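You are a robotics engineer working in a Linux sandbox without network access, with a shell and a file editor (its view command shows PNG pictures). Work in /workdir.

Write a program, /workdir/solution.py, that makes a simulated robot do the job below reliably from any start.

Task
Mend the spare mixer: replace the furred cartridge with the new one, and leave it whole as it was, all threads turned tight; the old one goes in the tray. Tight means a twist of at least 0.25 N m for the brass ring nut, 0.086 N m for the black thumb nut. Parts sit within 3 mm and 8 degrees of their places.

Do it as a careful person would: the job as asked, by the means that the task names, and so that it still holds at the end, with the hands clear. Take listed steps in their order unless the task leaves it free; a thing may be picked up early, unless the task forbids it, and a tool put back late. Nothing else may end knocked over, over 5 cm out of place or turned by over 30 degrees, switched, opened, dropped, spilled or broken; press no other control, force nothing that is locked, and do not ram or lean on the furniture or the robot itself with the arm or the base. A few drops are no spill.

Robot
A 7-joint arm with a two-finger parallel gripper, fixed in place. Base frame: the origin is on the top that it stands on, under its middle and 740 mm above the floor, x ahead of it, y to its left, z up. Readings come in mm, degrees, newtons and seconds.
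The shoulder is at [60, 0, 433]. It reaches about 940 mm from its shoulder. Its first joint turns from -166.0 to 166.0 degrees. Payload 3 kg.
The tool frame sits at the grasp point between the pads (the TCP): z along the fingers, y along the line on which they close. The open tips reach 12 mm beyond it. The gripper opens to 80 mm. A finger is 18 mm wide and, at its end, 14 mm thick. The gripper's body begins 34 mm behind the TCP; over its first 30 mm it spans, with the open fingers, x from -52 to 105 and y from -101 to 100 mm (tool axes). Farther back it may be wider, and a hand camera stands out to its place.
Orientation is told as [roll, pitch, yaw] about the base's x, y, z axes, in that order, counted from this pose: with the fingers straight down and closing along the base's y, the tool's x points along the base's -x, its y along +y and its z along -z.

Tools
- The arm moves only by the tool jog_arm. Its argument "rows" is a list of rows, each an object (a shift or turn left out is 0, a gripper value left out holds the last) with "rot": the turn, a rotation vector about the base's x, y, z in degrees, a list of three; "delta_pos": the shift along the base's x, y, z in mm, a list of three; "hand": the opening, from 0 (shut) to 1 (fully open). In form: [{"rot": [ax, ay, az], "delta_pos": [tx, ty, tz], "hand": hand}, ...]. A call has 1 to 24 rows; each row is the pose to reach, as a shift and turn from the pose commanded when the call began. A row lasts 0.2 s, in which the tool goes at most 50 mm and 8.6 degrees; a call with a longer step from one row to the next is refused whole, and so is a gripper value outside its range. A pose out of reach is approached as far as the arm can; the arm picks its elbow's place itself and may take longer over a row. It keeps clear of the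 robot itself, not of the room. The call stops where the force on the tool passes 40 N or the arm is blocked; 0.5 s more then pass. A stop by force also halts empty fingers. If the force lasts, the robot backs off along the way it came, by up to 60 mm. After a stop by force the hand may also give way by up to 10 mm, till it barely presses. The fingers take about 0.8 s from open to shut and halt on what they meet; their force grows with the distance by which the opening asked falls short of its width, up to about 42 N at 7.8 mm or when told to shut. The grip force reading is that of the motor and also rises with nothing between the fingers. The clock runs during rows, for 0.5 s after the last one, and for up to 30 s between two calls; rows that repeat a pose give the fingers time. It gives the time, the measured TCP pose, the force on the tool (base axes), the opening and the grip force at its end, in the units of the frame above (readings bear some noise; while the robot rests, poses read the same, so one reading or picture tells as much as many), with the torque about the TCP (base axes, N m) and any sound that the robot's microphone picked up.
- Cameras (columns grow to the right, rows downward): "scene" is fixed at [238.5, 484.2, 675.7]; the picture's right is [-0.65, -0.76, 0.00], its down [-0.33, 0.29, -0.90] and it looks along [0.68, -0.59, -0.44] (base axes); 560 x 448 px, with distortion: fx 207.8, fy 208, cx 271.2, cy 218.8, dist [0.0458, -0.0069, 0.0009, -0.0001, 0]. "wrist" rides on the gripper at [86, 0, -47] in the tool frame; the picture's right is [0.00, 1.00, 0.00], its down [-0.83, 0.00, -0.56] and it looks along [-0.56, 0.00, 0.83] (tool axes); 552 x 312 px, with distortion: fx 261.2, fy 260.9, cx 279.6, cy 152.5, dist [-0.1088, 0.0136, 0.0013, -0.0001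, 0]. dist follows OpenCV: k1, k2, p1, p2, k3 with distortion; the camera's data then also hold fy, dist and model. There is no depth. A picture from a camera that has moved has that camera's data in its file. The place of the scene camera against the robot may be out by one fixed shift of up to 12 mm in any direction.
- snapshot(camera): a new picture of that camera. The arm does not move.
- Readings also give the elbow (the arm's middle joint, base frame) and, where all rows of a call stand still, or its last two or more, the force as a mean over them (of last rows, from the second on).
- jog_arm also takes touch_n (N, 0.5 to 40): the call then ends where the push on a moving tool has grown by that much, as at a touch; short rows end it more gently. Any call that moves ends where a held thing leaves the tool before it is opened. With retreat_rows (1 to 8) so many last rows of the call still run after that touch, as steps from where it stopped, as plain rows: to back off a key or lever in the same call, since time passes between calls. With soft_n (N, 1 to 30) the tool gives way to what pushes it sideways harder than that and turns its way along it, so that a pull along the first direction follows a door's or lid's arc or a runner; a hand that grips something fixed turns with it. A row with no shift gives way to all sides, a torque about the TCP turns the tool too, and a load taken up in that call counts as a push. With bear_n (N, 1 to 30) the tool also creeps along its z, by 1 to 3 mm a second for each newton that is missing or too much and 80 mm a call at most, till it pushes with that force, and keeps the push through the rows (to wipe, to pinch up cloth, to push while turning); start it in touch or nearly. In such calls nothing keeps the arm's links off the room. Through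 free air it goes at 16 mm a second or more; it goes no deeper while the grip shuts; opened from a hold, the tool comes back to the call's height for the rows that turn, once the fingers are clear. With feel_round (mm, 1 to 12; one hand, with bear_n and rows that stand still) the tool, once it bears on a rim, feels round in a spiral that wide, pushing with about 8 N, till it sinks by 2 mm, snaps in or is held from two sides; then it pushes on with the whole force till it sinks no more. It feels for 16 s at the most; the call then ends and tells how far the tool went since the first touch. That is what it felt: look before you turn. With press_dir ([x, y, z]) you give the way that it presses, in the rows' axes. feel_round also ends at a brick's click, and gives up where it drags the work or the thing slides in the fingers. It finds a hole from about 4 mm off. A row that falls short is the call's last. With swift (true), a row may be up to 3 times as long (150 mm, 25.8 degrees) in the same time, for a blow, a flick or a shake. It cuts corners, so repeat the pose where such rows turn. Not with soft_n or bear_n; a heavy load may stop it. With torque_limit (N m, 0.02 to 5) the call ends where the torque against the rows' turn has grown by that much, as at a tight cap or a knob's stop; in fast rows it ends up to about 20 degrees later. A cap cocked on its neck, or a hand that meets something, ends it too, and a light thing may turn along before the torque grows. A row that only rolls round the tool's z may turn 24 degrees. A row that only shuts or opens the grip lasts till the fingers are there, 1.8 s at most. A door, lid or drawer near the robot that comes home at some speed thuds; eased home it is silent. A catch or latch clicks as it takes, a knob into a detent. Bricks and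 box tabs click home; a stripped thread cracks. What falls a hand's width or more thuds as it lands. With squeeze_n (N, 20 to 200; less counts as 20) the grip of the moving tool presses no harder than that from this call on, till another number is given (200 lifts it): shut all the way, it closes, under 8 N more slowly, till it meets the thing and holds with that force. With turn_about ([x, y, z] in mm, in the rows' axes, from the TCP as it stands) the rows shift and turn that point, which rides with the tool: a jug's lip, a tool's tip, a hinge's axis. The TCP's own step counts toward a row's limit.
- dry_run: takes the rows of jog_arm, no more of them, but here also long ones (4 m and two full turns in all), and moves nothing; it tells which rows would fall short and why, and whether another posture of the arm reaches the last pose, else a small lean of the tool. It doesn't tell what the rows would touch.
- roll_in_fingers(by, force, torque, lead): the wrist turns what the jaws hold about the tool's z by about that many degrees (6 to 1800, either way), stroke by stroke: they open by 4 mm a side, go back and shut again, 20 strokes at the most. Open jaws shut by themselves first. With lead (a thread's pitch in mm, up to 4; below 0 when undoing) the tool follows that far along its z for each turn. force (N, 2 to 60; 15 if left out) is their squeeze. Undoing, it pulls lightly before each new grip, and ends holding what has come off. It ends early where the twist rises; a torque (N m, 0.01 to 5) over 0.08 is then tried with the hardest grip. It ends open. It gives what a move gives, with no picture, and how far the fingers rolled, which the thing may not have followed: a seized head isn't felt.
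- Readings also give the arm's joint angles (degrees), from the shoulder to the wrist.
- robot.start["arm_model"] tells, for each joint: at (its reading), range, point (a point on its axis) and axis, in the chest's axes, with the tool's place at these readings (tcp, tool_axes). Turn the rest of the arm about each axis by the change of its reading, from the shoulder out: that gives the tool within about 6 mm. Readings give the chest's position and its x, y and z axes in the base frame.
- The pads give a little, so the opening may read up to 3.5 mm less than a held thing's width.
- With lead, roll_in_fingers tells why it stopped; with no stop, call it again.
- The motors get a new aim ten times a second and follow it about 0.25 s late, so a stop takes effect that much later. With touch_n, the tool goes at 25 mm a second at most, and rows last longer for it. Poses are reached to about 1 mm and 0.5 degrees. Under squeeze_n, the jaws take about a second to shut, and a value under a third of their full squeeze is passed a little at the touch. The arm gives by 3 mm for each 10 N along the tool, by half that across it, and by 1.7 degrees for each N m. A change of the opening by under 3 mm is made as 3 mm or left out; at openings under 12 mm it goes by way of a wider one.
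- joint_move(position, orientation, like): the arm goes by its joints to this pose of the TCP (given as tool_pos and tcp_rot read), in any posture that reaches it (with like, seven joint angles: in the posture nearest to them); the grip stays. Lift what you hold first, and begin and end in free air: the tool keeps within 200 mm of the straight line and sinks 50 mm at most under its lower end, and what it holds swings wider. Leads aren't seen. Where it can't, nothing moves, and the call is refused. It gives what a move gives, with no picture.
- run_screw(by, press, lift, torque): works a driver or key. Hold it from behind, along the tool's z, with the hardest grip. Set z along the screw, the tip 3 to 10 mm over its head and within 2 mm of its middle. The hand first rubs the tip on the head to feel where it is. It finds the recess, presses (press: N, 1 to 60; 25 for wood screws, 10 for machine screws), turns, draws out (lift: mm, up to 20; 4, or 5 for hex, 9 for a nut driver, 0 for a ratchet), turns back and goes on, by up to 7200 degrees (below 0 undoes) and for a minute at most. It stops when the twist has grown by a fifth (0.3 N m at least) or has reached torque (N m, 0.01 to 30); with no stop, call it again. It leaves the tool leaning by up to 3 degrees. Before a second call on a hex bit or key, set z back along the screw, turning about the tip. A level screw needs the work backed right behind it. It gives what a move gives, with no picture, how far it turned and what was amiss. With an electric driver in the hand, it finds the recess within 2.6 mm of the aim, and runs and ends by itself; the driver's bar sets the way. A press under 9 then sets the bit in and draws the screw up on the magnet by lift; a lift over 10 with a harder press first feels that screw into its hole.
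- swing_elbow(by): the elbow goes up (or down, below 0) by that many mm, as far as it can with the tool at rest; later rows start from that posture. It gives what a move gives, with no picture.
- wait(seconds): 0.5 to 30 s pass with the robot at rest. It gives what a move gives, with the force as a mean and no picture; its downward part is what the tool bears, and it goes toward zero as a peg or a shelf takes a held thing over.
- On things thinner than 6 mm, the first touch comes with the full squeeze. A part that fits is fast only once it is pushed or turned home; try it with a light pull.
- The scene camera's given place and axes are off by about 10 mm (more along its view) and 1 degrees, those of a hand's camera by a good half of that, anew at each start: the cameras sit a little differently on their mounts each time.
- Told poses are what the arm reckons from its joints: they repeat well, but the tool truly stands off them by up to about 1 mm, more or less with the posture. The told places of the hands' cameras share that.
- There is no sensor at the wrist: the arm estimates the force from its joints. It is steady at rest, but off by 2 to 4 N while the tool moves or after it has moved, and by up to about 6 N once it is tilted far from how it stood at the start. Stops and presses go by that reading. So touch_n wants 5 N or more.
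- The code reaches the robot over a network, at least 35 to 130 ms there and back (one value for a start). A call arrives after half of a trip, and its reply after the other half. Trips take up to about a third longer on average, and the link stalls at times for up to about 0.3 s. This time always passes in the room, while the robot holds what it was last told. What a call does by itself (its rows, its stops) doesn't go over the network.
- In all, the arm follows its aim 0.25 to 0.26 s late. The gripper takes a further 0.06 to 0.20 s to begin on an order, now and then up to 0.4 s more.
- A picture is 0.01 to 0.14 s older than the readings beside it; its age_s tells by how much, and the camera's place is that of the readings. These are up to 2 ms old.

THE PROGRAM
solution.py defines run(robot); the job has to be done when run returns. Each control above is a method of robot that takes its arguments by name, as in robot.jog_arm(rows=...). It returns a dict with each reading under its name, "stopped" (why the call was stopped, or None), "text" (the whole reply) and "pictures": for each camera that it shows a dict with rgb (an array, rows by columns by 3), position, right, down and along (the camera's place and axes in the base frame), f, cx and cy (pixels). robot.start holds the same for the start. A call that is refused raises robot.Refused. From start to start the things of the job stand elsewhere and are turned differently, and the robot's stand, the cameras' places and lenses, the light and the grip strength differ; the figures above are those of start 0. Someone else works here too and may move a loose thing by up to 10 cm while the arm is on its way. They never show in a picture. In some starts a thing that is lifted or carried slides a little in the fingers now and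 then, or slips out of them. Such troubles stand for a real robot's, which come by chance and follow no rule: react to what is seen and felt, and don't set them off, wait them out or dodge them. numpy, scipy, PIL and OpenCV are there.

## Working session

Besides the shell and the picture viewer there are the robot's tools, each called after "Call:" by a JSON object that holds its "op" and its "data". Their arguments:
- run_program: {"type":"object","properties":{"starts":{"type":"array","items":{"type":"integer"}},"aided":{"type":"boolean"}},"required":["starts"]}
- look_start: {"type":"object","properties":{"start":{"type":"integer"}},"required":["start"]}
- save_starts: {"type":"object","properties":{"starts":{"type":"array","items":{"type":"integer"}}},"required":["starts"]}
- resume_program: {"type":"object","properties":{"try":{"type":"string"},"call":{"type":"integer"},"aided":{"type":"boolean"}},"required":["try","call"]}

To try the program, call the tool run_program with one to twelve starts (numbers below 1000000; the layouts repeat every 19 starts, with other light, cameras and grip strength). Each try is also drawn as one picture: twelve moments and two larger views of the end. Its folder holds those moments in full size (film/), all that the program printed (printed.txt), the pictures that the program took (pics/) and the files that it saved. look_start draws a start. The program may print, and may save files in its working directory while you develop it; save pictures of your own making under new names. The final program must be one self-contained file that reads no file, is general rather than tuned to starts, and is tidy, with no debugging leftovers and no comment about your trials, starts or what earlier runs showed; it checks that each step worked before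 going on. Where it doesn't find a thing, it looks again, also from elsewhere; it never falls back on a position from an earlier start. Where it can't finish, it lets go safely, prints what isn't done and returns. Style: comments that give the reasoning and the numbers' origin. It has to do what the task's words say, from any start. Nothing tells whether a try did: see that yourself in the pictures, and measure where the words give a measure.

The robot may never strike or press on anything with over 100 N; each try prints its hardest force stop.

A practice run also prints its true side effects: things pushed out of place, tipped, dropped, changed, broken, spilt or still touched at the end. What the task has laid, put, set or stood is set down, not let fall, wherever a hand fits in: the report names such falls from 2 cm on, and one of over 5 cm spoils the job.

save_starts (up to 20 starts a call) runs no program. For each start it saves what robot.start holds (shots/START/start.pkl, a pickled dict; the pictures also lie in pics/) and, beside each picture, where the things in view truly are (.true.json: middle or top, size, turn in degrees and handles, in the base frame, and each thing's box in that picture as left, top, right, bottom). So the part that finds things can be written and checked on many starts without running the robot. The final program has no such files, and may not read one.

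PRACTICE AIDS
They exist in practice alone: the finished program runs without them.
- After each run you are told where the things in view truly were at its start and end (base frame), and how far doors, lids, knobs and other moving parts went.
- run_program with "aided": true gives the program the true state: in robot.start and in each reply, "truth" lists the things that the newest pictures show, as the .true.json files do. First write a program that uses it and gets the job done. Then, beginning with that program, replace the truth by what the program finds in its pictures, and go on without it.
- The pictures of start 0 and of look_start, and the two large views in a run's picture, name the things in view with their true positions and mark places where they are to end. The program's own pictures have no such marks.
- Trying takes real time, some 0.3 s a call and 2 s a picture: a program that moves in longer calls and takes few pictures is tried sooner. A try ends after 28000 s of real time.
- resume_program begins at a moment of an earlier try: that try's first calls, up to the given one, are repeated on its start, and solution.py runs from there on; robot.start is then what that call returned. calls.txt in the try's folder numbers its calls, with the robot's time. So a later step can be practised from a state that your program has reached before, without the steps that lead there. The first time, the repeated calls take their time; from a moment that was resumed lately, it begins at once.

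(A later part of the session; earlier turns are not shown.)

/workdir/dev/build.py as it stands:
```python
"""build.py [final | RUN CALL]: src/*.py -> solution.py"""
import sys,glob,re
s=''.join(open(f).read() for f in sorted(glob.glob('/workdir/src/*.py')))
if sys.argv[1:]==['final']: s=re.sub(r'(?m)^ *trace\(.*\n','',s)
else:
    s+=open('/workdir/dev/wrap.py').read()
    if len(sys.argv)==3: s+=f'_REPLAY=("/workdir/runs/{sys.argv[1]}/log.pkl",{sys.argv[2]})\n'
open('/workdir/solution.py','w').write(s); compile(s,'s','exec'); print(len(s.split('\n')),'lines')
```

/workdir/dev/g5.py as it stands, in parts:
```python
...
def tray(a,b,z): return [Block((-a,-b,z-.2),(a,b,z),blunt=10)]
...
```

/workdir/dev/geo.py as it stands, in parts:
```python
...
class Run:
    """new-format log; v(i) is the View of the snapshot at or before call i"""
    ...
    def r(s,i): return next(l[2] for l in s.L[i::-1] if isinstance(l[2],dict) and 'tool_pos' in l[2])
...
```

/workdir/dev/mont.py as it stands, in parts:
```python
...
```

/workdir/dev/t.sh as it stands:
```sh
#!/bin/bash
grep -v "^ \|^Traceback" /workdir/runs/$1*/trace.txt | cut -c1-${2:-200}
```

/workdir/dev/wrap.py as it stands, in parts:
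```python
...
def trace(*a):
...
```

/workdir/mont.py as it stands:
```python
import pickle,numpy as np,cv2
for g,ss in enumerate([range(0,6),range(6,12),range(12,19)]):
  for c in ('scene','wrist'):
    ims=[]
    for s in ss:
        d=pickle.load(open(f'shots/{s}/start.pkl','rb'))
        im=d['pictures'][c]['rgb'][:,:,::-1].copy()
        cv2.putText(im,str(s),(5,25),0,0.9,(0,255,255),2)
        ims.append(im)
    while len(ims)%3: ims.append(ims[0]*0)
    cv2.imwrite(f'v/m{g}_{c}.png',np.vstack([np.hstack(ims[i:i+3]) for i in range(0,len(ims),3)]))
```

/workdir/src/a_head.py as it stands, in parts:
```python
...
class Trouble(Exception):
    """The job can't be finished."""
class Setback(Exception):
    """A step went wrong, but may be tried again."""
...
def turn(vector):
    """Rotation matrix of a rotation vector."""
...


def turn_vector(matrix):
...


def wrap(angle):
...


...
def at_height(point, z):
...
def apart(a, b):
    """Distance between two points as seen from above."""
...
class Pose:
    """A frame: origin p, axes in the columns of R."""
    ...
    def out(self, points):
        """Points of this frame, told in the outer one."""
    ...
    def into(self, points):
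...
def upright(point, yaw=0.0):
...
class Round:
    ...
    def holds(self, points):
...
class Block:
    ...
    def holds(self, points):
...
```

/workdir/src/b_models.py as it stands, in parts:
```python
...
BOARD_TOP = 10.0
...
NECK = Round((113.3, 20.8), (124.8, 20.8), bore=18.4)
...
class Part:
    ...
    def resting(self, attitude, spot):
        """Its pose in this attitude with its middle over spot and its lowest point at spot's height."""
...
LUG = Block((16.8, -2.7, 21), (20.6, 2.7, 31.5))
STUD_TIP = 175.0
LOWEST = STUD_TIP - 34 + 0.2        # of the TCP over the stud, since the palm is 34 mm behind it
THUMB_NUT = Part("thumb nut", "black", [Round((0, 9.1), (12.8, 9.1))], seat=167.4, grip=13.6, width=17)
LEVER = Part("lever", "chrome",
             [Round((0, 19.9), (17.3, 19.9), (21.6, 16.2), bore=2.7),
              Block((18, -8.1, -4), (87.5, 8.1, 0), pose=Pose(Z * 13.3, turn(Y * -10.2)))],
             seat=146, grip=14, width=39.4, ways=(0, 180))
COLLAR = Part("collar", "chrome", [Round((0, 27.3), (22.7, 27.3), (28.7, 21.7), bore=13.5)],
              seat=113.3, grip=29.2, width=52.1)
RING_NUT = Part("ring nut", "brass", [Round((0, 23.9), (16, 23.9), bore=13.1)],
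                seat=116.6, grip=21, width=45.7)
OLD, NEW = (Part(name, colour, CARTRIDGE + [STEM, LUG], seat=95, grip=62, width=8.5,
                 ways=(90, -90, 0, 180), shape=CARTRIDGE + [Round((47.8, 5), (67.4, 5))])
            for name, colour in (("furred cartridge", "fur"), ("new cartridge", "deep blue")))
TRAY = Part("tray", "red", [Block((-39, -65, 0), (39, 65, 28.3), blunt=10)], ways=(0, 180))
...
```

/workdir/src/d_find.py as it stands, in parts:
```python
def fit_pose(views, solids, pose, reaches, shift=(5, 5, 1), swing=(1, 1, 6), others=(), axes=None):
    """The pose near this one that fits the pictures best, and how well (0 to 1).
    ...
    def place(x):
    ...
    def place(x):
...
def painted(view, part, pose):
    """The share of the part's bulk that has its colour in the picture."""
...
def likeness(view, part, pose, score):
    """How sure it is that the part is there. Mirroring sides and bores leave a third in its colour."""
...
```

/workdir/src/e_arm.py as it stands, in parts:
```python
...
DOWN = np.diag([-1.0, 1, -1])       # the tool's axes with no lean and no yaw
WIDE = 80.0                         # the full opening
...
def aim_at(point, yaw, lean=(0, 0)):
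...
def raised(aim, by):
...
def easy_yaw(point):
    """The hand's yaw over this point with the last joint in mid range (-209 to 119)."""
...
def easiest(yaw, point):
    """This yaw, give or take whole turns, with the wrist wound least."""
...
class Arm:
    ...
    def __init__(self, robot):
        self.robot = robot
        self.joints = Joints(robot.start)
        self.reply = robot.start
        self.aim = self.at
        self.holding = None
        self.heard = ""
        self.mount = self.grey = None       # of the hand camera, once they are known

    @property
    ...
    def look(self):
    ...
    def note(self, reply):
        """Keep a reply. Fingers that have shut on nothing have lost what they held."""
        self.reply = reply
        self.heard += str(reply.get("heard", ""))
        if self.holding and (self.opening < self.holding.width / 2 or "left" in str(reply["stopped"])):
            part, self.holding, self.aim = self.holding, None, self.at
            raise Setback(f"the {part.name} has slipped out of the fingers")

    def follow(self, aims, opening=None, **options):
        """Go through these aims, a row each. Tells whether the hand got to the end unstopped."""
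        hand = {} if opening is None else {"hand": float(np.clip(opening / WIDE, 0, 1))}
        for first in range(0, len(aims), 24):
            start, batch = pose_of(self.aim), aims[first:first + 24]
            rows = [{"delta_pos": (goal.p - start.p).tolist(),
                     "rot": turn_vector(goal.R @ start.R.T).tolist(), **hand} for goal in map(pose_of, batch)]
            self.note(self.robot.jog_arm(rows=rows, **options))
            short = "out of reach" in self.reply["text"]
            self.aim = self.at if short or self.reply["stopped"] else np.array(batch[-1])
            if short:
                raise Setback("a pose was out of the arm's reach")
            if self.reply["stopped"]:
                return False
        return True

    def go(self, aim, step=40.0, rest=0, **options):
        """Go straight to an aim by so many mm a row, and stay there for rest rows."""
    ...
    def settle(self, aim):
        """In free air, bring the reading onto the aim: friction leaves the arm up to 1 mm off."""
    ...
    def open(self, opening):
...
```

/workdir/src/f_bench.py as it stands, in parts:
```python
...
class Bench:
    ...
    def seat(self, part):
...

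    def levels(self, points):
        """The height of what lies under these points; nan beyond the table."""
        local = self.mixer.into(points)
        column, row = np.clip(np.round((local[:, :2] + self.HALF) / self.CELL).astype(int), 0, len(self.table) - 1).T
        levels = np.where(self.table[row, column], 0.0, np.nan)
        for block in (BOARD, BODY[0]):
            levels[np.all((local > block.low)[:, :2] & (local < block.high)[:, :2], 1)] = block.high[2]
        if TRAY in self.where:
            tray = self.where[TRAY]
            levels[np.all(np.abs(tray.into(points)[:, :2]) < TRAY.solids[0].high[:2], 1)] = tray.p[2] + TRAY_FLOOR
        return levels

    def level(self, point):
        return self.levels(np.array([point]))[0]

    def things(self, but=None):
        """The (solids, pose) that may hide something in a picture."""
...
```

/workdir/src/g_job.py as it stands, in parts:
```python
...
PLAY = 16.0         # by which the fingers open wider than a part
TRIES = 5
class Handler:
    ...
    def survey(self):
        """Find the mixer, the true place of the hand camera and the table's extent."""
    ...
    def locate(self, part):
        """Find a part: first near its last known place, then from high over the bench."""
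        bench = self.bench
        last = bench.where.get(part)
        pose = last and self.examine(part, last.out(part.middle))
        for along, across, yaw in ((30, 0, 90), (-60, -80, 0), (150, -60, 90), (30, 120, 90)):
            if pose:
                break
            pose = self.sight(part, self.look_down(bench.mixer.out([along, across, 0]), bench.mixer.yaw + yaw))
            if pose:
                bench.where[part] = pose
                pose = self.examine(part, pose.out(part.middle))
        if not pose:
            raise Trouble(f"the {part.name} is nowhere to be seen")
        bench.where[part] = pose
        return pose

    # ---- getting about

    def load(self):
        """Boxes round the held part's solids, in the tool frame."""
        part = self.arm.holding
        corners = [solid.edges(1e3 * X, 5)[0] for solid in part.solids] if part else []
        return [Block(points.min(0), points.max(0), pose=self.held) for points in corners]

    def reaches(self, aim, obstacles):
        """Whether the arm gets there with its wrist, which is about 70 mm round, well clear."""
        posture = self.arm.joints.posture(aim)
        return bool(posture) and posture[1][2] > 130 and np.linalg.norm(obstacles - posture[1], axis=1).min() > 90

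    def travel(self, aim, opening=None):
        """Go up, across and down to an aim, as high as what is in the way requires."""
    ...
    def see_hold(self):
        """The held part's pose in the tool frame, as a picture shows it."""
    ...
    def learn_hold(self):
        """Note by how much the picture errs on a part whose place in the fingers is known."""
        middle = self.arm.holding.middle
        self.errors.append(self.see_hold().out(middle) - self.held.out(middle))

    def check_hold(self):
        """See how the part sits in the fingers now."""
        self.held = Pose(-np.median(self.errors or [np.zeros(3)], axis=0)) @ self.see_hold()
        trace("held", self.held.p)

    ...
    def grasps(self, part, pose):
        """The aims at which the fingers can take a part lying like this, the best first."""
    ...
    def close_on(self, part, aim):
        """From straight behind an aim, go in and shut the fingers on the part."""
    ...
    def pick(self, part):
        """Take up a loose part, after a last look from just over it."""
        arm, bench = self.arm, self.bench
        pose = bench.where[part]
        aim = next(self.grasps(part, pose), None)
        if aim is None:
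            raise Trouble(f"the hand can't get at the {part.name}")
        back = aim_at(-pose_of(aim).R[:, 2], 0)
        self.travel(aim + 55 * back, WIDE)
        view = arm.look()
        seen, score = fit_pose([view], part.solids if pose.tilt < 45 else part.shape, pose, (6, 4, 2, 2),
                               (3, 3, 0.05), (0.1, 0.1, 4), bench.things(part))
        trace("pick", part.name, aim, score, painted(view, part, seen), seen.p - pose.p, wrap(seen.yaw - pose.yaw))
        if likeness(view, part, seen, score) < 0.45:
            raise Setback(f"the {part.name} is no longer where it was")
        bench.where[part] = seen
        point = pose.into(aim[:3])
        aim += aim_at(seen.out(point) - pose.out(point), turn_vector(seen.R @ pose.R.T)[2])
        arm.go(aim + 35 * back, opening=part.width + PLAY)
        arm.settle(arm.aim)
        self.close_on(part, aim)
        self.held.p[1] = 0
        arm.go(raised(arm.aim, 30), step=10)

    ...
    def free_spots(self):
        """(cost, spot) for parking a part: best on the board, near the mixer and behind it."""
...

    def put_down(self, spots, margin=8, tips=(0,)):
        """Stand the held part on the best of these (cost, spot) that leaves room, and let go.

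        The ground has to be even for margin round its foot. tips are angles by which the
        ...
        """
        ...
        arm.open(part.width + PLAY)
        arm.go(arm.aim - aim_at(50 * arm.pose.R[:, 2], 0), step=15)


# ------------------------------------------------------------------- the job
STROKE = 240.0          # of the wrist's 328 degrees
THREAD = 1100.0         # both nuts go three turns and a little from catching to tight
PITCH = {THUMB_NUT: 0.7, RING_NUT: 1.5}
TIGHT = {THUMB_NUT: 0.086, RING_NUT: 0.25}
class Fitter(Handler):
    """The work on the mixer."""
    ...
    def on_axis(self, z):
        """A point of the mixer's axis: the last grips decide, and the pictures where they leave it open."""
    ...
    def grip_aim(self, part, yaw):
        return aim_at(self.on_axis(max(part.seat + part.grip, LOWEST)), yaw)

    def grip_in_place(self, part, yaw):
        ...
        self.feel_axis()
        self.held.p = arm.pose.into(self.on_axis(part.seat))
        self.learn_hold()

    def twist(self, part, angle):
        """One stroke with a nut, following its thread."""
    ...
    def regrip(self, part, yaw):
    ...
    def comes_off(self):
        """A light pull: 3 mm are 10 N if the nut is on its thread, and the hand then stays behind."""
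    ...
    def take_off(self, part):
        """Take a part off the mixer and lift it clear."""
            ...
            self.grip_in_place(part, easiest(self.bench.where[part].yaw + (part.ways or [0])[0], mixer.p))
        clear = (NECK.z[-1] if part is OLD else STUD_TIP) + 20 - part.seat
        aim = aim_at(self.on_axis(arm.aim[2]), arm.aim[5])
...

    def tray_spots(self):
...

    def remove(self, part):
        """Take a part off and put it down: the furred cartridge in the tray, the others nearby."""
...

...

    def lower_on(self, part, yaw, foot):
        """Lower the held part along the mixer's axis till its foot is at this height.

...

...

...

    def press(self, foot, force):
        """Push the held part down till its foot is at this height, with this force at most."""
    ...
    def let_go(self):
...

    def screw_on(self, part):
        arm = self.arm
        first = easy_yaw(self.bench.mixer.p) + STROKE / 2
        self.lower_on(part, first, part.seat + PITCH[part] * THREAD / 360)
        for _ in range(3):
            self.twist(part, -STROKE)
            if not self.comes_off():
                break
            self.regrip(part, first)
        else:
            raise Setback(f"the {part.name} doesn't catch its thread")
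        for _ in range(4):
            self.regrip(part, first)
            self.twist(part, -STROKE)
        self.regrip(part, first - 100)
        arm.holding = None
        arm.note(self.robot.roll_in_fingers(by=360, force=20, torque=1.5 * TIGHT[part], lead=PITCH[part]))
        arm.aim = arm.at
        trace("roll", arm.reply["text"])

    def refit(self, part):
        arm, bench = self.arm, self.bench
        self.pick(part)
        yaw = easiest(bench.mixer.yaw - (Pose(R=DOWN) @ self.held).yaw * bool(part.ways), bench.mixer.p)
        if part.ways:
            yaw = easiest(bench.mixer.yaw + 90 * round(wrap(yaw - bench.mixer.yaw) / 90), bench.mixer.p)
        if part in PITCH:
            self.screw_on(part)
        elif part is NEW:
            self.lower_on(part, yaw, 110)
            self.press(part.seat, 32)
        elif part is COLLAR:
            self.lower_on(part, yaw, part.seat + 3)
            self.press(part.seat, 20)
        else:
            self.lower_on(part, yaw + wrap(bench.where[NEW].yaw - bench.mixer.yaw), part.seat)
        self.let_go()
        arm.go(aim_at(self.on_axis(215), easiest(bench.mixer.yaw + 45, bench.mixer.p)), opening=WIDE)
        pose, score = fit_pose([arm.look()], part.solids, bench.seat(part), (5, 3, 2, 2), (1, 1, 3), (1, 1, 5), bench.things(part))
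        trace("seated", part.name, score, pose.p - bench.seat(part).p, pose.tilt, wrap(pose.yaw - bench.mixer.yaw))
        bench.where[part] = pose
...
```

```bash
cd /workdir && dev/t.sh 014_start30 170 | grep -v " felt " ; echo; dev/t.sh 014_start20 170 | grep -v " felt " | tail -32; cat dev/geo.py dev/s.py
```

```text
16 21s survey [324.6 269.1 0.00] 45.10 0.73 [76.8 -9.7 -40.6]
16 21s sight tray ((0.77 [517.4 462.5 9.8] 0.58) (0.74 [516.2 465.1 7.82] 0.74))
16 21s sight new cartridge ((0.61 [509.1 316.7 9.8] 0.06) (0.44 [502.2 317.9 10.2] 0.08))
19 28s sight new cartridge ((0.69 [509.5 316.9 10.4] 0.45) (0.41 [503.3 307.0 7.00] 0.84))
19 28s examine new cartridge 1 0.70 ([509.5 316.9 10.7] 0.62 63.00)
22 34s sight new cartridge ((0.73 [509.4 316.7 9.3] 0.11) (0.42 [523.6 308.1 27.0] 90.08))
22 34s examine new cartridge 2 0.71 ([509.3 316.6 9.3] 0.13 59.99)
30 50s grip thumb nut 17.10 [-0.51 0.41 0.20 0.09 -0.05 0.42]
31 50s hold thumb nut 0.84 was [-0.65 -0.02 7.40] d [0.41 -0.05 -1.50] [-0.04 -1.86 -0.00]
43 72s pull 0.23 0.10 -11.10
50 83s pull 0.33 0.10 -10.50
57 93s pull -0.07 3.60 -0.80
61 97s hold thumb nut 0.71 was [-0.16 0.01 5.43] d [-0.84 0.13 -0.68] [0.07 -1.44 0.00]
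61 97s put thumb nut [317.7 155.8 21.9 0.00 -0.00 75.1] 7.56
64 103s hold thumb nut 0.87 was [-0.16 0.01 5.43] d [0.37 0.11 -1.52] [-0.12 -2.13 -0.00]
69 109s down thumb nut [0.50 0.42 0.22 0.12 0.07 0.00] 3.60 [318.2 156.4 10.3]
80 125s grip lever 39.20 [0.43 0.24 0.20 -0.07 0.07 0.10]
81 125s hold lever 0.87 was [0.47 0.11 3.40] d [-0.11 0.17 -1.63] [-0.85 0.16 0.00]
84 128s hold lever 0.90 was [0.47 0.11 3.40] d [-0.17 -0.02 -1.54] [-0.24 0.98 0.00]
84 128s put lever [350.1 82.0 14.2 -0.00 -0.00 45.1] 20.85
87 132s hold lever 0.92 was [0.47 0.11 3.40] d [0.07 0.17 -1.92] [-1.00 0.17 0.00]
92 137s down lever [0.31 -0.10 0.46 0.07 0.07 -0.40] -1.70 [350.0 81.7 0.50]
103 152s grip collar 52.10 [0.02 0.06 0.10 0.00 -0.00 0.20]
104 152s hold collar 0.92 was [0.06 -0.02 14.9] d [0.58 0.04 -1.06] [-0.02 0.10 0.00]
105 154s !! jog_arm ft_torque: [0.05, 0.18, -0.21] | heard: pop
107 156s hold collar 0.97 was [0.06 -0.02 14.9] d [0.05 0.11 -0.90] [-0.12 -0.20 -0.00]
107 156s put collar [445.0 177.4 29.3 0.00 -0.00 45.1] 21.22
110 159s hold collar 0.97 was [0.06 -0.02 14.9] d [-0.01 0.14 -0.87] [-0.14 -0.36 -0.00]
113 163s down collar [0.10 -0.22 0.30 -0.07 -0.07 -0.30] -1.30 [445.1 177.1 0.30]
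124 178s grip ring nut 46.50 [0.23 0.15 -0.40 0.06 0.31 -0.08]
125 178s hold ring nut 0.73 was [-0.00 -0.13 16.2] d [-0.11 0.30 -0.96] [-0.08 -1.22 -0.00]
137 201s pull -0.40 0.00 -11.80
144 213s pull -0.30 0.10 -11.00
151 223s pull -0.40 2.80 -2.30
155 229s hold ring nut 0.88 was [0.68 0.10 12.6] d [-0.13 0.09 -1.04] [-0.08 -1.31 -0.00]
155 229s put ring nut [498.2 231.1 20.7 0.00 0.00 75.1] 31.44
159 237s hold ring nut 0.90 was [0.68 0.10 12.6] d [0.27 0.06 -1.25] [-0.21 -1.08 -0.00]
161 240s down ring nut [0.11 -0.01 -0.20 0.10 -0.03 -0.10] 1.20 [498.0 230.5 -0.10]
166 246s sight tray ((0.56 [516.9 461.8 11.7] 3.13) (0.54 [516.8 461.7 11.8] 3.01))
166 246s examine tray 1 0.77 ([518.5 462.3 8.83] 6.07 45.34)
168 250s sight tray ((0.93 [521.6 461.5 10.2] 0.50) (0.59 [520.4 463.9 10.6] 0.97))
168 250s examine tray 2 0.69 ([520.8 463.7 8.82] 2.69 44.64)
177 262s grip furred cartridge 8.70 [-0.12 0.68 0.20 0.00 -0.00 0.10]
178 262s hold furred cartridge 0.70 was [0.61 0.33 44.3] d [0.07 -0.09 0.34] [-0.02 0.41 -0.10]
181 266s hold furred cartridge 0.76 was [0.61 0.33 44.3] d [0.12 -0.02 -0.51] [-0.44 -0.93 0.08]
181 266s put furred cartridge [521.5 463.9 75.0 0.00 -0.00 45.1] 0.00
184 271s hold furred cartridge 0.69 was [0.61 0.33 44.3] d [-0.35 -0.09 0.27] [-0.23 -1.06 -0.21]
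189 277s down furred cartridge [0.24 0.37 1.28 0.00 0.00 -0.10] 2.50 [521.0 464.1 14.1]
195 285s pick new cartridge [509.4 316.6 71.3 -0.00 -0.00 150.0] 0.81 0.87 [-0.12 -0.00 -0.00] 1.87
201 293s grip new cartridge 8.70 [-0.54 -0.23 0.22 -0.40 0.10 0.04]
205 297s hold new cartridge 0.90 was [0.20 0.10 44.4] d [0.22 -0.30 -1.64] [-0.34 -1.14 0.01]
205 297s held [0.02 -0.26 61.6]
207 301s lower new cartridge (0 0) 109.73 (1.00 -0.80 0.00) None [0.02 0.24 -0.00 -0.28 0.28 -0.20]
208 303s press 14.73 165.70 (-1.30 -0.40 8.80) None None
209 304s press 9.13 161.30 (-3.00 -1.70 11.80) None None
210 305s press 4.73 157.20 (-1.80 -2.10 10.70) None None
211 306s press 0.63 156.60 (-6.10 -3.20 20.70) None None
216 311s seated new cartridge 0.72 [0.47 0.52 0.29] 0.51 1.53
219 315s pick ring nut [498.0 230.4 20.9 -0.00 0.00 45.1] 0.84 0.81 [-0.11 0.44 0.00] -0.09
225 323s grip ring nut 46.80 [-0.12 -0.26 -0.50 0.07 0.21 -0.00]
229 331s hold ring nut 0.87 was [-0.34 -0.01 12.5] d [0.28 0.14 -0.79] [0.10 -1.12 0.00]
229 331s held [-0.23 0.06 20.7]
232 339s lower ring nut (0 0) 121.39 (-2.10 0.40 -1.50) stopped in row 5: the force on the tool changed by as much as was asked; the commanded pose now lies on the row's 
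234 343s pull -0.20 0.00 -9.90
260 399s !! roll_in_fingers ft_torque: [0.1, 0.08, -0.04] | fingers rolled: 17.0 | strokes: 2 | stopped: the twist at the wrist rose to the torque asked for
260 399s roll ft_torque: [0.1, 0.08, -0.04] | fingers rolled: 17.0 | strokes: 2 | stopped: the twist at the wrist rose to the torque asked for
264 402s seated ring nut 0.91 [0.03 -0.07 0.08] 0.44 -0.00
268 408s pick collar [445.1 177.1 29.5 -0.00 0.00 45.1] 0.92 0.56 [-0.04 0.58 0.02] 0.08
271 413s grip collar 52.10 [-0.42 0.29 0.08 -0.21 0.07 -0.08]
275 418s hold collar 0.96 was [-0.15 -0.00 14.9] d [0.38 0.09 -0.91] [-0.12 -0.18 -0.00]
275 418s held [0.16 0.05 29.4]
278 426s lower collar (0 0) 115.23 (-0.30 -2.10 -1.90) None [0.10 0.30 -0.00 -0.21 0.07 0.00]
279 428s !! jog_arm ft_torque: [0.03, 0.2, 0.13] | heard: snap
279 428s press 1.93 142.40 (-2.30 -2.60 10.90) None snap
280 429s press -0.27 142.30 (-3.10 -4.00 17.70) None None
285 434s seated collar 0.92 [0.14 -0.38 0.53] 0.38 -0.00
288 437s pick lever [350.0 81.6 14.5 -0.00 0.00 44.6] 0.83 0.72 [-0.01 0.34 0.00] 0.84
294 445s grip lever 39.20 [-0.17 -0.09 -0.10 0.07 -0.21 -0.24]
299 451s hold lever 0.88 was [-0.18 -0.04 3.10] d [-0.03 0.18 -1.18] [-0.34 -1.39 -0.00]
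299 451s held [-0.42 0.18 13.7]
301 456s lower lever (0 0) 146.48 (-0.20 -1.00 -1.70) stopped in row 17: the force on the tool changed by as much as was asked; the commanded pose now lies on the row's l
305 461s seated lever 0.91 [0.02 0.62 0.72] 1.77 -1.03
308 463s pick thumb nut [318.2 156.3 23.9 -0.00 0.00 75.1] 0.93 0.73 [-0.19 0.15 -0.00] -0.00
314 472s grip thumb nut 16.50 [0.05 -0.17 -0.37 -0.12 -0.07 0.01]
318 479s hold thumb nut 0.78 was [-0.21 -0.03 6.83] d [-0.51 0.17 -1.19] [0.06 -1.76 0.00]
318 479s held [-0.95 0.10 13.0]
323 484s lower thumb nut (0 0) 173.67 (-0.40 -0.90 -1.60) stopped in row 4: the force on the tool changed by as much as was asked; the commanded pose now lies on the row'
328 490s lower thumb nut (0 0) 169.47 (0.50 -0.90 -0.60) stopped in row 5: the force on the tool changed by as much as was asked; the commanded pose now lies on the row's
330 494s pull 0.17 0.00 -7.50
356 548s !! roll_in_fingers ft_torque: [0.14, 0.23, 0.03] | fingers rolled: 8.0 | strokes: 2 | stopped: the twist at the wrist rose to the torque asked for
356 548s roll ft_torque: [0.14, 0.23, 0.03] | fingers rolled: 8.0 | strokes: 2 | stopped: the twist at the wrist rose to the torque asked for
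360 551s seated thumb nut 0.94 [0.05 -0.04 -0.08] 0.06 -0.00
360 551s END cpu 15.73

147 212s hold ring nut 0.73 was [-0.23 0.24 16.4] d [0.10 -0.15 -0.45] [-0.24 -1.20 0.00]
159 235s pull -0.10 0.10 -9.50
166 246s pull 0.00 0.00 -11.70
173 257s pull -0.60 2.90 -1.60
177 263s hold ring nut 0.87 was [-0.67 -0.24 12.4] d [-0.21 0.32 -0.42] [0.02 -1.91 0.00]
177 263s put ring nut [440.2 289.3 20.5 -0.00 0.00 120.0] 25.75
181 270s hold ring nut 0.93 was [-0.67 -0.24 12.4] d [-0.13 0.24 -0.47] [-0.19 -1.58 -0.00]
186 276s down ring nut [0.21 0.59 -0.08 0.05 -0.09 -0.15] 1.90 [440.3 290.6 -0.00]
192 284s sight tray ((0.70 [286.9 694.5 12.9] 2.24) (0.66 [301.4 694.6 11.2] 0.18))
192 284s examine tray 1 0.83 ([287.3 693.5 13.1] 3.44 90.25)
194 287s sight tray ((0.80 [289.5 692.3 10.4] 2.77) (0.62 [271.9 693.0 9.3] 2.03))
194 287s examine tray 2 0.65 ([289.1 693.3 8.78] 2.39 90.17)
202 299s grip furred cartridge 8.70 [0.61 -0.01 0.30 0.20 0.00 0.15]
203 299s hold furred cartridge 0.64 was [-0.58 0.12 44.4] d [-0.19 0.02 -0.04] [0.00 -0.31 0.04]
206 303s hold furred cartridge 0.67 was [-0.58 0.12 44.4] d [-0.42 0.16 -0.10] [-0.15 -0.80 0.09]
206 303s put furred cartridge [289.2 692.7 75.1 -0.00 0.00 90.0] 0.00
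209 307s hold furred cartridge 0.63 was [-0.58 0.12 44.4] d [-0.90 -0.02 0.46] [0.05 -1.00 -0.04]
214 313s down furred cartridge [0.26 0.62 1.46 0.20 -0.40 0.05] 2.30 [289.8 694.1 14.3]
220 321s pick new cartridge [353.2 335.6 71.2 -0.00 -0.00 90.0] 0.57 0.93 [-1.14 -0.36 0.00] 2.71
226 329s grip new cartridge 8.70 [-0.00 0.56 -0.15 0.30 0.01 -0.31]
230 337s hold new cartridge 0.72 was [0.98 -0.04 44.0] d [-0.18 0.12 -0.78] [-0.04 -0.95 -0.64]
230 337s held [0.94 0.10 61.6]
232 341s lower new cartridge (0 0) 109.62 (0.20 -1.30 1.10) None [-0.32 0.50 0.00 -0.20 0.10 -0.35]
233 342s press 14.62 165.50 (-1.20 -3.80 9.00) None None
234 344s press 8.92 160.80 (-1.10 -1.60 10.50) None None
235 345s press 4.22 156.20 (-1.50 -2.10 11.40) None None
236 346s press -0.38 156.10 (-3.90 -5.00 22.90) None None
241 353s seated new cartridge 0.55 [0.53 0.52 -0.27] 0.56 1.61
244 358s pick ring nut [440.3 290.6 21.0 -0.00 0.00 60.0] 0.25 0.74 [0.05 2.12 0.00] 0.00
<run_path>.Setback: the ring nut is no longer where it was

244 358s END cpu 20.45
import sys,pickle,glob,json,copy
sys.path.insert(0,'/workdir/dev')
for f in sorted(glob.glob('/workdir/src/[a-f]_*.py')): exec(compile(open(f).read(),f,'exec'))
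from mont import mont
R0=np.diag([-1.,1,-1])
def toolpose(r): return Pose(r['tool_pos'],Rotation.from_euler('xyz',r['tcp_rot'],degrees=True).as_matrix()@R0)
def load(run,mount=None):
    V=[]
    for l in pickle.load(open(f'/workdir/runs/{run}/log.pkl','rb')):
        v=View(l['pic'],toolpose(l['reading']),mount,l['reading']['opening']); v.tag=l['tag']; v.T={t['name']:t for t in l['snap'].get('truth',[]) if 'centre' in t}; V.append(v)
    return V
def moved(solids,z):
    out=[copy.copy(s) for s in solids]
    for s in out: s.pose=Pose((0,0,z))@s.pose
    return out
def draw(v,things,sc=3,crop=None,gam=1,pad=12,size=None):
    im=(255*(v.rgb[:,:,::-1]/255)**gam).astype('u1'); P=[v.outline(s,p)[1] for s,p in things]; A=np.vstack(P) if P else np.zeros((0,2))
    if crop is None: crop=(0,0,*v.size)
    if crop=='auto':
        if not len(A): A=np.array([[0,0],v.size])
        c=(A.min(0)+A.max(0))/2; h=(A.max(0)-A.min(0)).max()/2+pad; crop=(max(0,int(c[0]-h)),max(0,int(c[1]-h)),int(c[0]+h),int(c[1]+h))
        if size: sc=size/(2*h)
    im=cv2.resize(im[crop[1]:crop[3],crop[0]:crop[2]],None,fx=sc,fy=sc,interpolation=cv2.INTER_CUBIC)
    for q in (A-crop[:2]+.5)*sc-.5: cv2.circle(im,(int(round(q[0]*4)),int(round(q[1]*4))),4,(0,255,0),-1,16,2)
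    return im
from scipy.spatial import cKDTree
def cal(st):
    p,R,q,S=pickle.load(open('/workdir/dev/cal.pkl','rb'))[st]; return Pose(p,R),Pose(q,S)
def fitdims(make,P,items,reaches=(3,2,2),prior=3):
    """items: (view,pose,others)"""
    P=dict(P); K=list(P)
    for reach in reaches:
        J=[];r=[];W=[]
        for v,pose,oth in items:
            S=make(**P); pts,px,nm=v.outline(S,pose,oth,2)
            if not len(pts): continue
            off,w=v.nearest_edges(px,nm,reach); eye=pose.into(v.camera.p)
            def near(S):
                E=[s.edges(eye,.3) for s in S]; D=np.vstack([e[0] for e in E]); T=np.vstack([e[1] for e in E]); i=cKDTree(D).query(pts)[1]
                q=D[i]+T[i]*np.sum((pts-D[i])*T[i],1)[:,None]; return np.sum((v.project(pose.out(q))-px)*nm,1)
            b=near(S); J.append(np.stack([(near(make(**{**P,k:P[k]+.1}))-b)/.1 for k in K],1)); r.append(-off); W.append(w)
        J=np.vstack(J); r=np.concatenate(r); W=np.concatenate(W); d=np.zeros(len(K))
        for sc in np.geomspace(reach,max(.4,reach/5),6):
            t=W/(1+((r+J@d)/sc)**2)**2; H=J.T@(J*t[:,None])+np.eye(len(K))/prior**2; d=-np.linalg.solve(H,J.T@(t*r))
        for k,x in zip(K,d): P[k]+=x
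    sd=np.sqrt(np.diag(np.linalg.inv(H)))
    print(' '.join(f'{k}={P[k]:.1f}({s:.1f})' for k,s in zip(K,sd)),'score',np.mean(np.minimum(1,2*W)*(abs(r+J@d)<.8)).round(2)); return P
class Run:
    """new-format log; v(i) is the View of the snapshot at or before call i"""
    def __init__(s,name):
        s.dir=glob.glob(f'/workdir/runs/{name}')[0]; s.L=pickle.load(open(s.dir+'/log.pkl','rb')); s.snaps=[i for i,l in enumerate(s.L) if l[0]=='snapshot']
        s.mount=s.grey=None
        try: s.mount,s.mixer,s.grey=[Pose(*x) if isinstance(x,tuple) else x for x in pickle.load(open(f'/tmp/cal_{s.dir.split("/")[-1]}','rb'))]
        except FileNotFoundError:
            V=[s.v(i) for i in s.snaps[:7]]; b=find_board(V[:1]); q,_=find_mixer(V[:4],b); s.mixer,_=calibrate(V,q,[BOARD]+WHOLE,(5,3,2,2)); s.mount=V[0].mount; s.grey=board_grey(V[0],b)
            pickle.dump([(s.mount.p,s.mount.R),(s.mixer.p,s.mixer.R),s.grey],open(f'/tmp/cal_{s.dir.split("/")[-1]}','wb'))
    def r(s,i): return next(l[2] for l in s.L[i::-1] if isinstance(l[2],dict) and 'tool_pos' in l[2])
    def v(s,i):
        i=max(k for k in s.snaps if k<=i); r=s.r(i); p=s.L[i][2]
        v=View(p['pictures']['wrist'],toolpose(r),s.mount,r['opening'],s.grey); v.T={t['name']:t for t in p.get('truth',[]) if 'centre' in t}; v.i=i; return v
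    def bench(s): return Bench(s.mixer,[s.v(i) for i in s.snaps[:7]])
def lab(im,t): cv2.putText(im,str(t),(3,14),0,.5,(0,255,255)); return im
"""s.py RUN calls cols scale [crop]"""
exec(open('/workdir/dev/geo.py').read())
R=Run(sys.argv[1]); crop=eval(sys.argv[5]) if len(sys.argv)>5 else None
mont([lab(draw(R.v(i),[],float(sys.argv[4]),crop,.8),R.v(i).i) for i in eval(sys.argv[2])],'/workdir/v/a.png',int(sys.argv[3]))
```

```bash
cd /workdir && cat > dev/h1.py <<'E'
exec(open('/workdir/dev/geo.py').read())
R=Run(sys.argv[1]); key=sys.argv[2]
for i in R.snaps:
    T=R.L[i][2].get('truth',[])
    for t in T:
        if key in t['name'] and 'centre' in t: print(i,R.r(i)['time_s'],t['name'],t['centre'],t.get('turn',t.get('yaw')))
print([t for t in R.L[R.snaps[0]][2]['truth']])
E
python dev/h1.py 014_start20 ring | cut -c1-1500; python dev/s.py 014_start20 "[244,241]" 2 1.2; tail -5 runs/014_start20/printed.txt; ls runs/014_start20
```

```text
129 189.0 brass ring nut [290.0, 420.0, 125.0] 90.0
147 212.3 brass ring nut [290.0, 420.0, 125.0] 90.0
177 262.7 brass ring nut [289.0, 420.0, 208.0] -150.0
181 270.5 brass ring nut [440.0, 290.0, 53.0] 104.0
220 321.1 brass ring nut [440.0, 290.0, 8.0] 104.0
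230 336.9 brass ring nut [440.0, 290.0, 8.0] 104.0
244 357.8 brass ring nut [439.0, 302.0, 8.0] 104.0
[{'name': 'new cartridge', 'centre': [441.0, 551.0, 17.0], 'size': [38.0, 35.0, 80.0], 'yaw': 97.0, 'tilt': 90, 'foot_top_z': [-2.0, 37.0]}, {'name': 'chrome tap lever', 'centre': [290.0, 453.0, 161.0], 'size': [107.0, 40.0, 30.0], 'yaw': 90.0, 'tilt': 0, 'foot_top_z': [146.0, 176.0]}, {'name': 'chrome collar', 'centre': [290.0, 420.0, 127.0], 'size': [53.0, 53.0, 28.0], 'yaw': 90.0, 'tilt': 0, 'foot_top_z': [113.0, 142.0]}, {'name': 'black thumb nut', 'centre': [290.0, 420.0, 174.0], 'size': [18.0, 18.0, 14.0], 'yaw': 90.0, 'tilt': 0, 'foot_top_z': [167.0, 181.0]}, {'name': 'tray', 'top': [290.0, 695.0, 14.0], 'size': [72.0, 124.0], 'yaw': 90.0}, {'name': 'spare mixer', 'centre': [290.0, 451.0, 67.0], 'size': [173.0, 120.0, 115.0], 'yaw': 90.0, 'tilt': 0, 'foot_top_z': [10.0, 125.0]}, {'name': 'tap leaflet', 'centre': [9.0, 550.0, 133.0], 'size': [420.0, 193.0, 265.0], 'yaw': 89.0, 'tilt': 0, 'foot_top_z': [0.0, 265.0]}]
  File "solution.py", line 1074, in pick
    raise Setback(f"the {part.name} is no longer where it was")
<run_path>.Setback: the ring nut is no longer where it was

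244 358s END cpu 20.45
calls.txt
film
film.png
log.pkl
pics
printed.txt
solution.py
trace.txt
```

View /workdir/v/a.png

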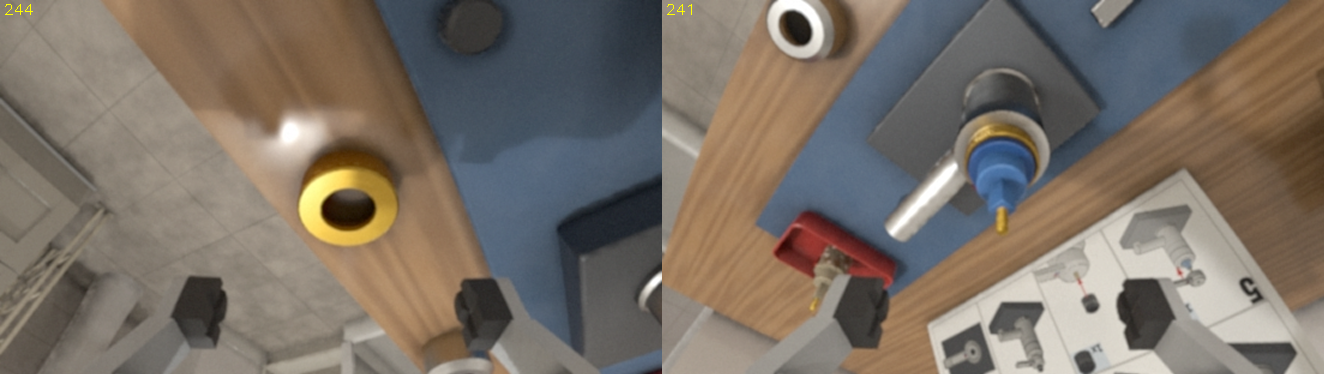

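```bash
cd /workdir
python - <<'E'
import sys; sys.path.insert(0,'/workdir/dev'); from ed import ed
ed('e',
'''        self.heard = ""
''','''        self.heard = ""
        self.barred = []                    # aims that the arm has fallen short of
''',
'''            if short:
                raise''','''            if short:
                self.barred.append(aims[-1])
                raise''')
ed('g',
'''        posture = self.arm.joints.posture(aim)
        return bool''','''        if any(apart(aim, bar) < 40 and abs(aim[5] - bar[5]) < 45 for bar in self.arm.barred):
            return False
        posture = self.arm.joints.posture(aim)
        return bool''',
('''    # ---- getting about''','''

    def load'''),'''    def confirm(self, part):
        """Check in a picture from here that a part is where it should be, and note its exact place."""
        bench, view = self.bench, self.arm.look()
        pose = bench.where[part]
        held = [(self.arm.holding.solids, self.arm.pose @ self.held)] if self.arm.holding else []
        seen, score = fit_pose([view], part.solids if pose.tilt < 45 else part.shape, pose, (6, 4, 2, 2),
                               (3, 3, 0.05), (0.1, 0.1, 4), bench.things(part) + held)
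        trace("confirm", part.name, score, painted(view, part, seen), seen.p - pose.p, wrap(seen.yaw - pose.yaw))
        if likeness(view, part, seen, score) < 0.45:
            raise Setback(f"the {part.name} isn't where it was")
        bench.where[part] = seen
        return seen

    # ---- getting about''',
('''        self.travel(aim + 55 * back, WIDE)''','''        self.close_on(part, aim)
        self.held.p[1]'''),'''        trace("pick", part.name, aim)
        self.travel(aim + 55 * back, WIDE)
        for distance in (40, 30):
            seen, point = self.confirm(part), pose.into(aim[:3])
            aim += aim_at(seen.out(point) - pose.out(point), turn_vector(seen.R @ pose.R.T)[2])
            pose = seen
            arm.go(aim + distance * back, opening=part.width + PLAY if distance == 30 else WIDE)
        arm.settle(arm.aim)
''',
'''    def put_down(self, spots, margin=8, tips=(0,)):''','''    def put_down(self, spots, margin=8, tips=(0,), into=None):''',
'''        self.see_hold()
        arm.go(raised(aim, 8))
        arm.settle(arm.aim)
        arm.go(raised(aim, -1), step=1.5, touch_n=6)
        bench.where[part] = arm.pose @ self.held
''','''        if into and apart(bench.where[into].p, self.confirm(into).p) > 8:
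            raise Setback(f"the {into.name} has been moved")
        self.see_hold()
        arm.go(raised(aim, 15))
        arm.settle(arm.aim)
        arm.go(raised(aim, -1), step=1.5, touch_n=6)
        pose = arm.pose @ self.held
        middle = pose.out(part.middle)
        attitude = turn(Z * pose.yaw) if pose.tilt < 20 else pose.R
        bench.where[part] = part.resting(attitude, at_height(middle, bench.level(middle)))
''',
'''        arm.go(arm.aim - aim_at(50 * arm.pose.R[:, 2], 0), step=15)
''','''        arm.go(arm.aim - aim_at(50 * arm.pose.R[:, 2], 0), step=15)
        arm.open(WIDE)
''',
'''        bench.where[part] = pose
        return pose
''','''        if pose.tilt < 8:
            pose = upright(at_height(pose.p, bench.level(pose.p, but=part)), pose.yaw)
        bench.where[part] = pose
        return pose
''',
'''        return aim_at(self.on_axis(max(part.seat + part.grip, LOWEST)), yaw)''',
'''        return aim_at(self.on_axis(max(self.bench.where[part].p[2] + part.grip, LOWEST)), yaw)''',
'''        self.held.p = arm.pose.into(self.on_axis(part.seat))''','''        self.held.p = arm.pose.into(self.on_axis(self.bench.where[part].p[2]))''',
'''STUD_TIP) + 20 - part.seat''','''STUD_TIP) + 20 - self.bench.where[part].p[2]''',
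('''    def remove(self, part):''','''    def lower_on'''),'''    def on_mixer(self, part):
        pose = self.bench.where[part]
        return apart(pose.p, self.bench.mixer.p) < 15 and pose.p[2] > OLD.seat - 5

    def in_tray(self, part):
        middle = self.bench.where[TRAY].into(self.bench.where[part].out(part.middle))
        return bool(TRAY.solids[0].holds(middle - 5 * Z))

    def remove(self, part):
        """Take a part off the mixer and park it."""
        if self.on_mixer(part):
            self.take_off(part)
            self.put_down(self.free_spots())
            self.confirm(part)

    def discard(self, part):
        """Take a part off the mixer, or from wherever it has got to, and stand it in the tray."""
        spots = self.tray_spots()
        if not self.in_tray(part):
            (self.take_off if self.on_mixer(part) else self.pick)(part)
            self.put_down(spots, margin=4, tips=(0, 6, 12, 18), into=TRAY)
            self.confirm(part)

    def stand_up(self, part):
        """Get a part upright in a place where the hand can take it from straight above."""
        for _ in range(TRIES):
            pose = self.bench.where[part]
            aim = next(self.grasps(part, pose), None)
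            if aim is None or (pose.tilt < 8 and not aim[3:5].any()):
                return
            self.pick(part)
            self.put_down(self.free_spots())
            self.locate(part)
        raise Trouble(f"the {part.name} won't stand upright")

''',
('''    def screw_on(self, part):''',None),'''    def screw_on(self, part):
        arm = self.arm
        first = easy_yaw(self.bench.mixer.p) + STROKE / 2
        self.lower_on(part, first, part.seat + PITCH[part] * THREAD / 360)
        self.bench.where[part] = self.bench.seat(part)
        for _ in range(3):
            self.twist(part, -STROKE)
            if not self.comes_off():
                break
            self.regrip(part, first)
        else:
            raise Setback(f"the {part.name} doesn't catch its thread")
        for _ in range(4):
            self.regrip(part, first)
            self.twist(part, -STROKE)
        self.regrip(part, first - 100)
        arm.holding = None
        arm.note(self.robot.roll_in_fingers(by=720, force=20, torque=1.5 * TIGHT[part], lead=PITCH[part]))
        arm.aim = arm.at
        if "rose to the torque" not in arm.reply["text"]:
            raise Setback(f"the {part.name} doesn't get tight")

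    def see_on_mixer(self, part):
        """The part's pose if it is on the mixer, in its seat or caught higher up; else None."""
        bench = self.bench
        self.travel(aim_at(self.on_axis(215), easiest(bench.mixer.yaw + 45, bench.mixer.p)), WIDE)
        view = self.arm.look()
        fits = [fit_pose([view], part.solids, Pose(Z * rise) @ bench.seat(part), (5, 3, 2, 2), (1, 1, 3), (1, 1, 5),
                         bench.things(part)) for rise in range(0, 33, 4)]
        pose, score = max(fits, key=lambda fit: fit[1])
        trace("seated", part.name, [fit[1] for fit in fits], painted(view, part, pose), pose.p - bench.seat(part).p, pose.tilt, wrap(pose.yaw - bench.mixer.yaw))
        return pose if likeness(view, part, pose, score) > 0.45 else None

    def refit(self, part):
        """Put a part on the mixer and check that it sits right. One that sits wrong there comes off first."""
        bench = self.bench
        self.remove(part)
        self.stand_up(part)
        self.pick(part)
        yaw = easiest(bench.mixer.yaw - (Pose(R=DOWN) @ self.held).yaw * bool(part.ways), bench.mixer.p)
        if part.ways:
            yaw = easiest(bench.mixer.yaw + 90 * round(wrap(yaw - bench.mixer.yaw) / 90), bench.mixer.p)
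        if part in PITCH:
            self.screw_on(part)
        elif part is NEW:
            self.lower_on(part, yaw, 110)
            self.press(part.seat, 32)
        elif part is COLLAR:
            self.lower_on(part, yaw, part.seat + 3)
            self.press(part.seat, 20)
        else:
            self.lower_on(part, yaw + wrap(bench.where[NEW].yaw - bench.mixer.yaw), part.seat)
        self.let_go()
        bench.where[part] = bench.seat(part)
        pose = self.see_on_mixer(part)
        if not pose or abs(pose.p[2] - part.seat) > 2 or pose.tilt > 6 or abs(wrap(pose.yaw - bench.mixer.yaw)) > 6.5:
            raise Setback(f"the {part.name} doesn't sit right")
        bench.where[part] = pose

    def free_hand(self):
        """Let go of a part that is on the mixer, put down any other, and lift the hand clear."""
        arm, bench, part = self.arm, self.bench, self.arm.holding
        if part:
            bench.where[part] = arm.pose @ self.held
            if self.on_mixer(part) and bench.where[part].p[2] < (NECK.z[-1] if LUG in part.solids else STUD_TIP) - 3:
                self.let_go()
            else:
                self.put_down(self.free_spots())
        arm.go(raised(arm.aim, max(0, 215 - arm.aim[2])), step=15)

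    def recover(self, part):
        """After a setback, see where the part has got to."""
        bench = self.bench
        if self.arm.lost:
            bench.where[part], self.arm.lost = self.arm.pose @ self.held, False
        self.free_hand()
        pose = apart(bench.where[part].p, bench.mixer.p) < 40 and self.see_on_mixer(part)
        if not pose:
            bench.where[part].p[2] = BOARD_TOP
        bench.where[part] = pose or self.locate(part)

    def persist(self, step, part):
        """Do a step, and begin it anew after each setback."""
        for attempt in range(TRIES):
            try:
                if attempt:
                    self.recover(part)
                return step(part)
            except Setback as setback:
                trace("SETBACK", setback)
                print(f"Setback: {setback}.")
        raise Trouble(f"{TRIES} tries with the {part.name} have failed")


def run(robot):
    fitter = Fitter(robot)
    steps = [(fitter.locate, NEW, "found"), (fitter.stand_up, NEW, "stood ready")]
    steps += [(fitter.remove, part, "taken off") for part in (THUMB_NUT, LEVER, COLLAR, RING_NUT)]
    steps += [(fitter.discard, OLD, "in the tray")]
    steps += [(fitter.refit, part, "fitted") for part in (NEW, RING_NUT, COLLAR, LEVER, THUMB_NUT)]
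    try:
        fitter.survey()
        while steps:
            fitter.persist(*steps[0][:2])
            steps.pop(0)
        print("The mixer is mended.")
    except (Trouble, Setback, robot.Refused) as trouble:
        trace("TROUBLE", trouble)
        print(f"Stopped, since {trouble}. Not done:", ", ".join(f"{part.name} {state}" for _, part, state in steps))
    with contextlib.suppress(Trouble, Setback, robot.Refused):
        fitter.free_hand()
        fitter.arm.go(raised(fitter.arm.aim, 100))
''')
ed('e','''            part, self.holding, self.aim = self.holding, None, self.at
''','''            part, self.holding, self.lost, self.aim = self.holding, None, True, self.at
''','''        self.holding = None
        self.heard''','''        self.holding, self.lost = None, False
        self.heard''')
ed('f','''    def levels(self, points):''','''    def levels(self, points, but=None):''',
'''        if TRAY in self.where:''','''        if TRAY in self.where and but is not TRAY:''',
'''    def level(self, point):
        return self.levels(np.array([point]))[0]''','''    def level(self, point, but=None):
        return self.levels(np.array([point]), but)[0]''')
E
python dev/build.py
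```

```text
1489 lines
```

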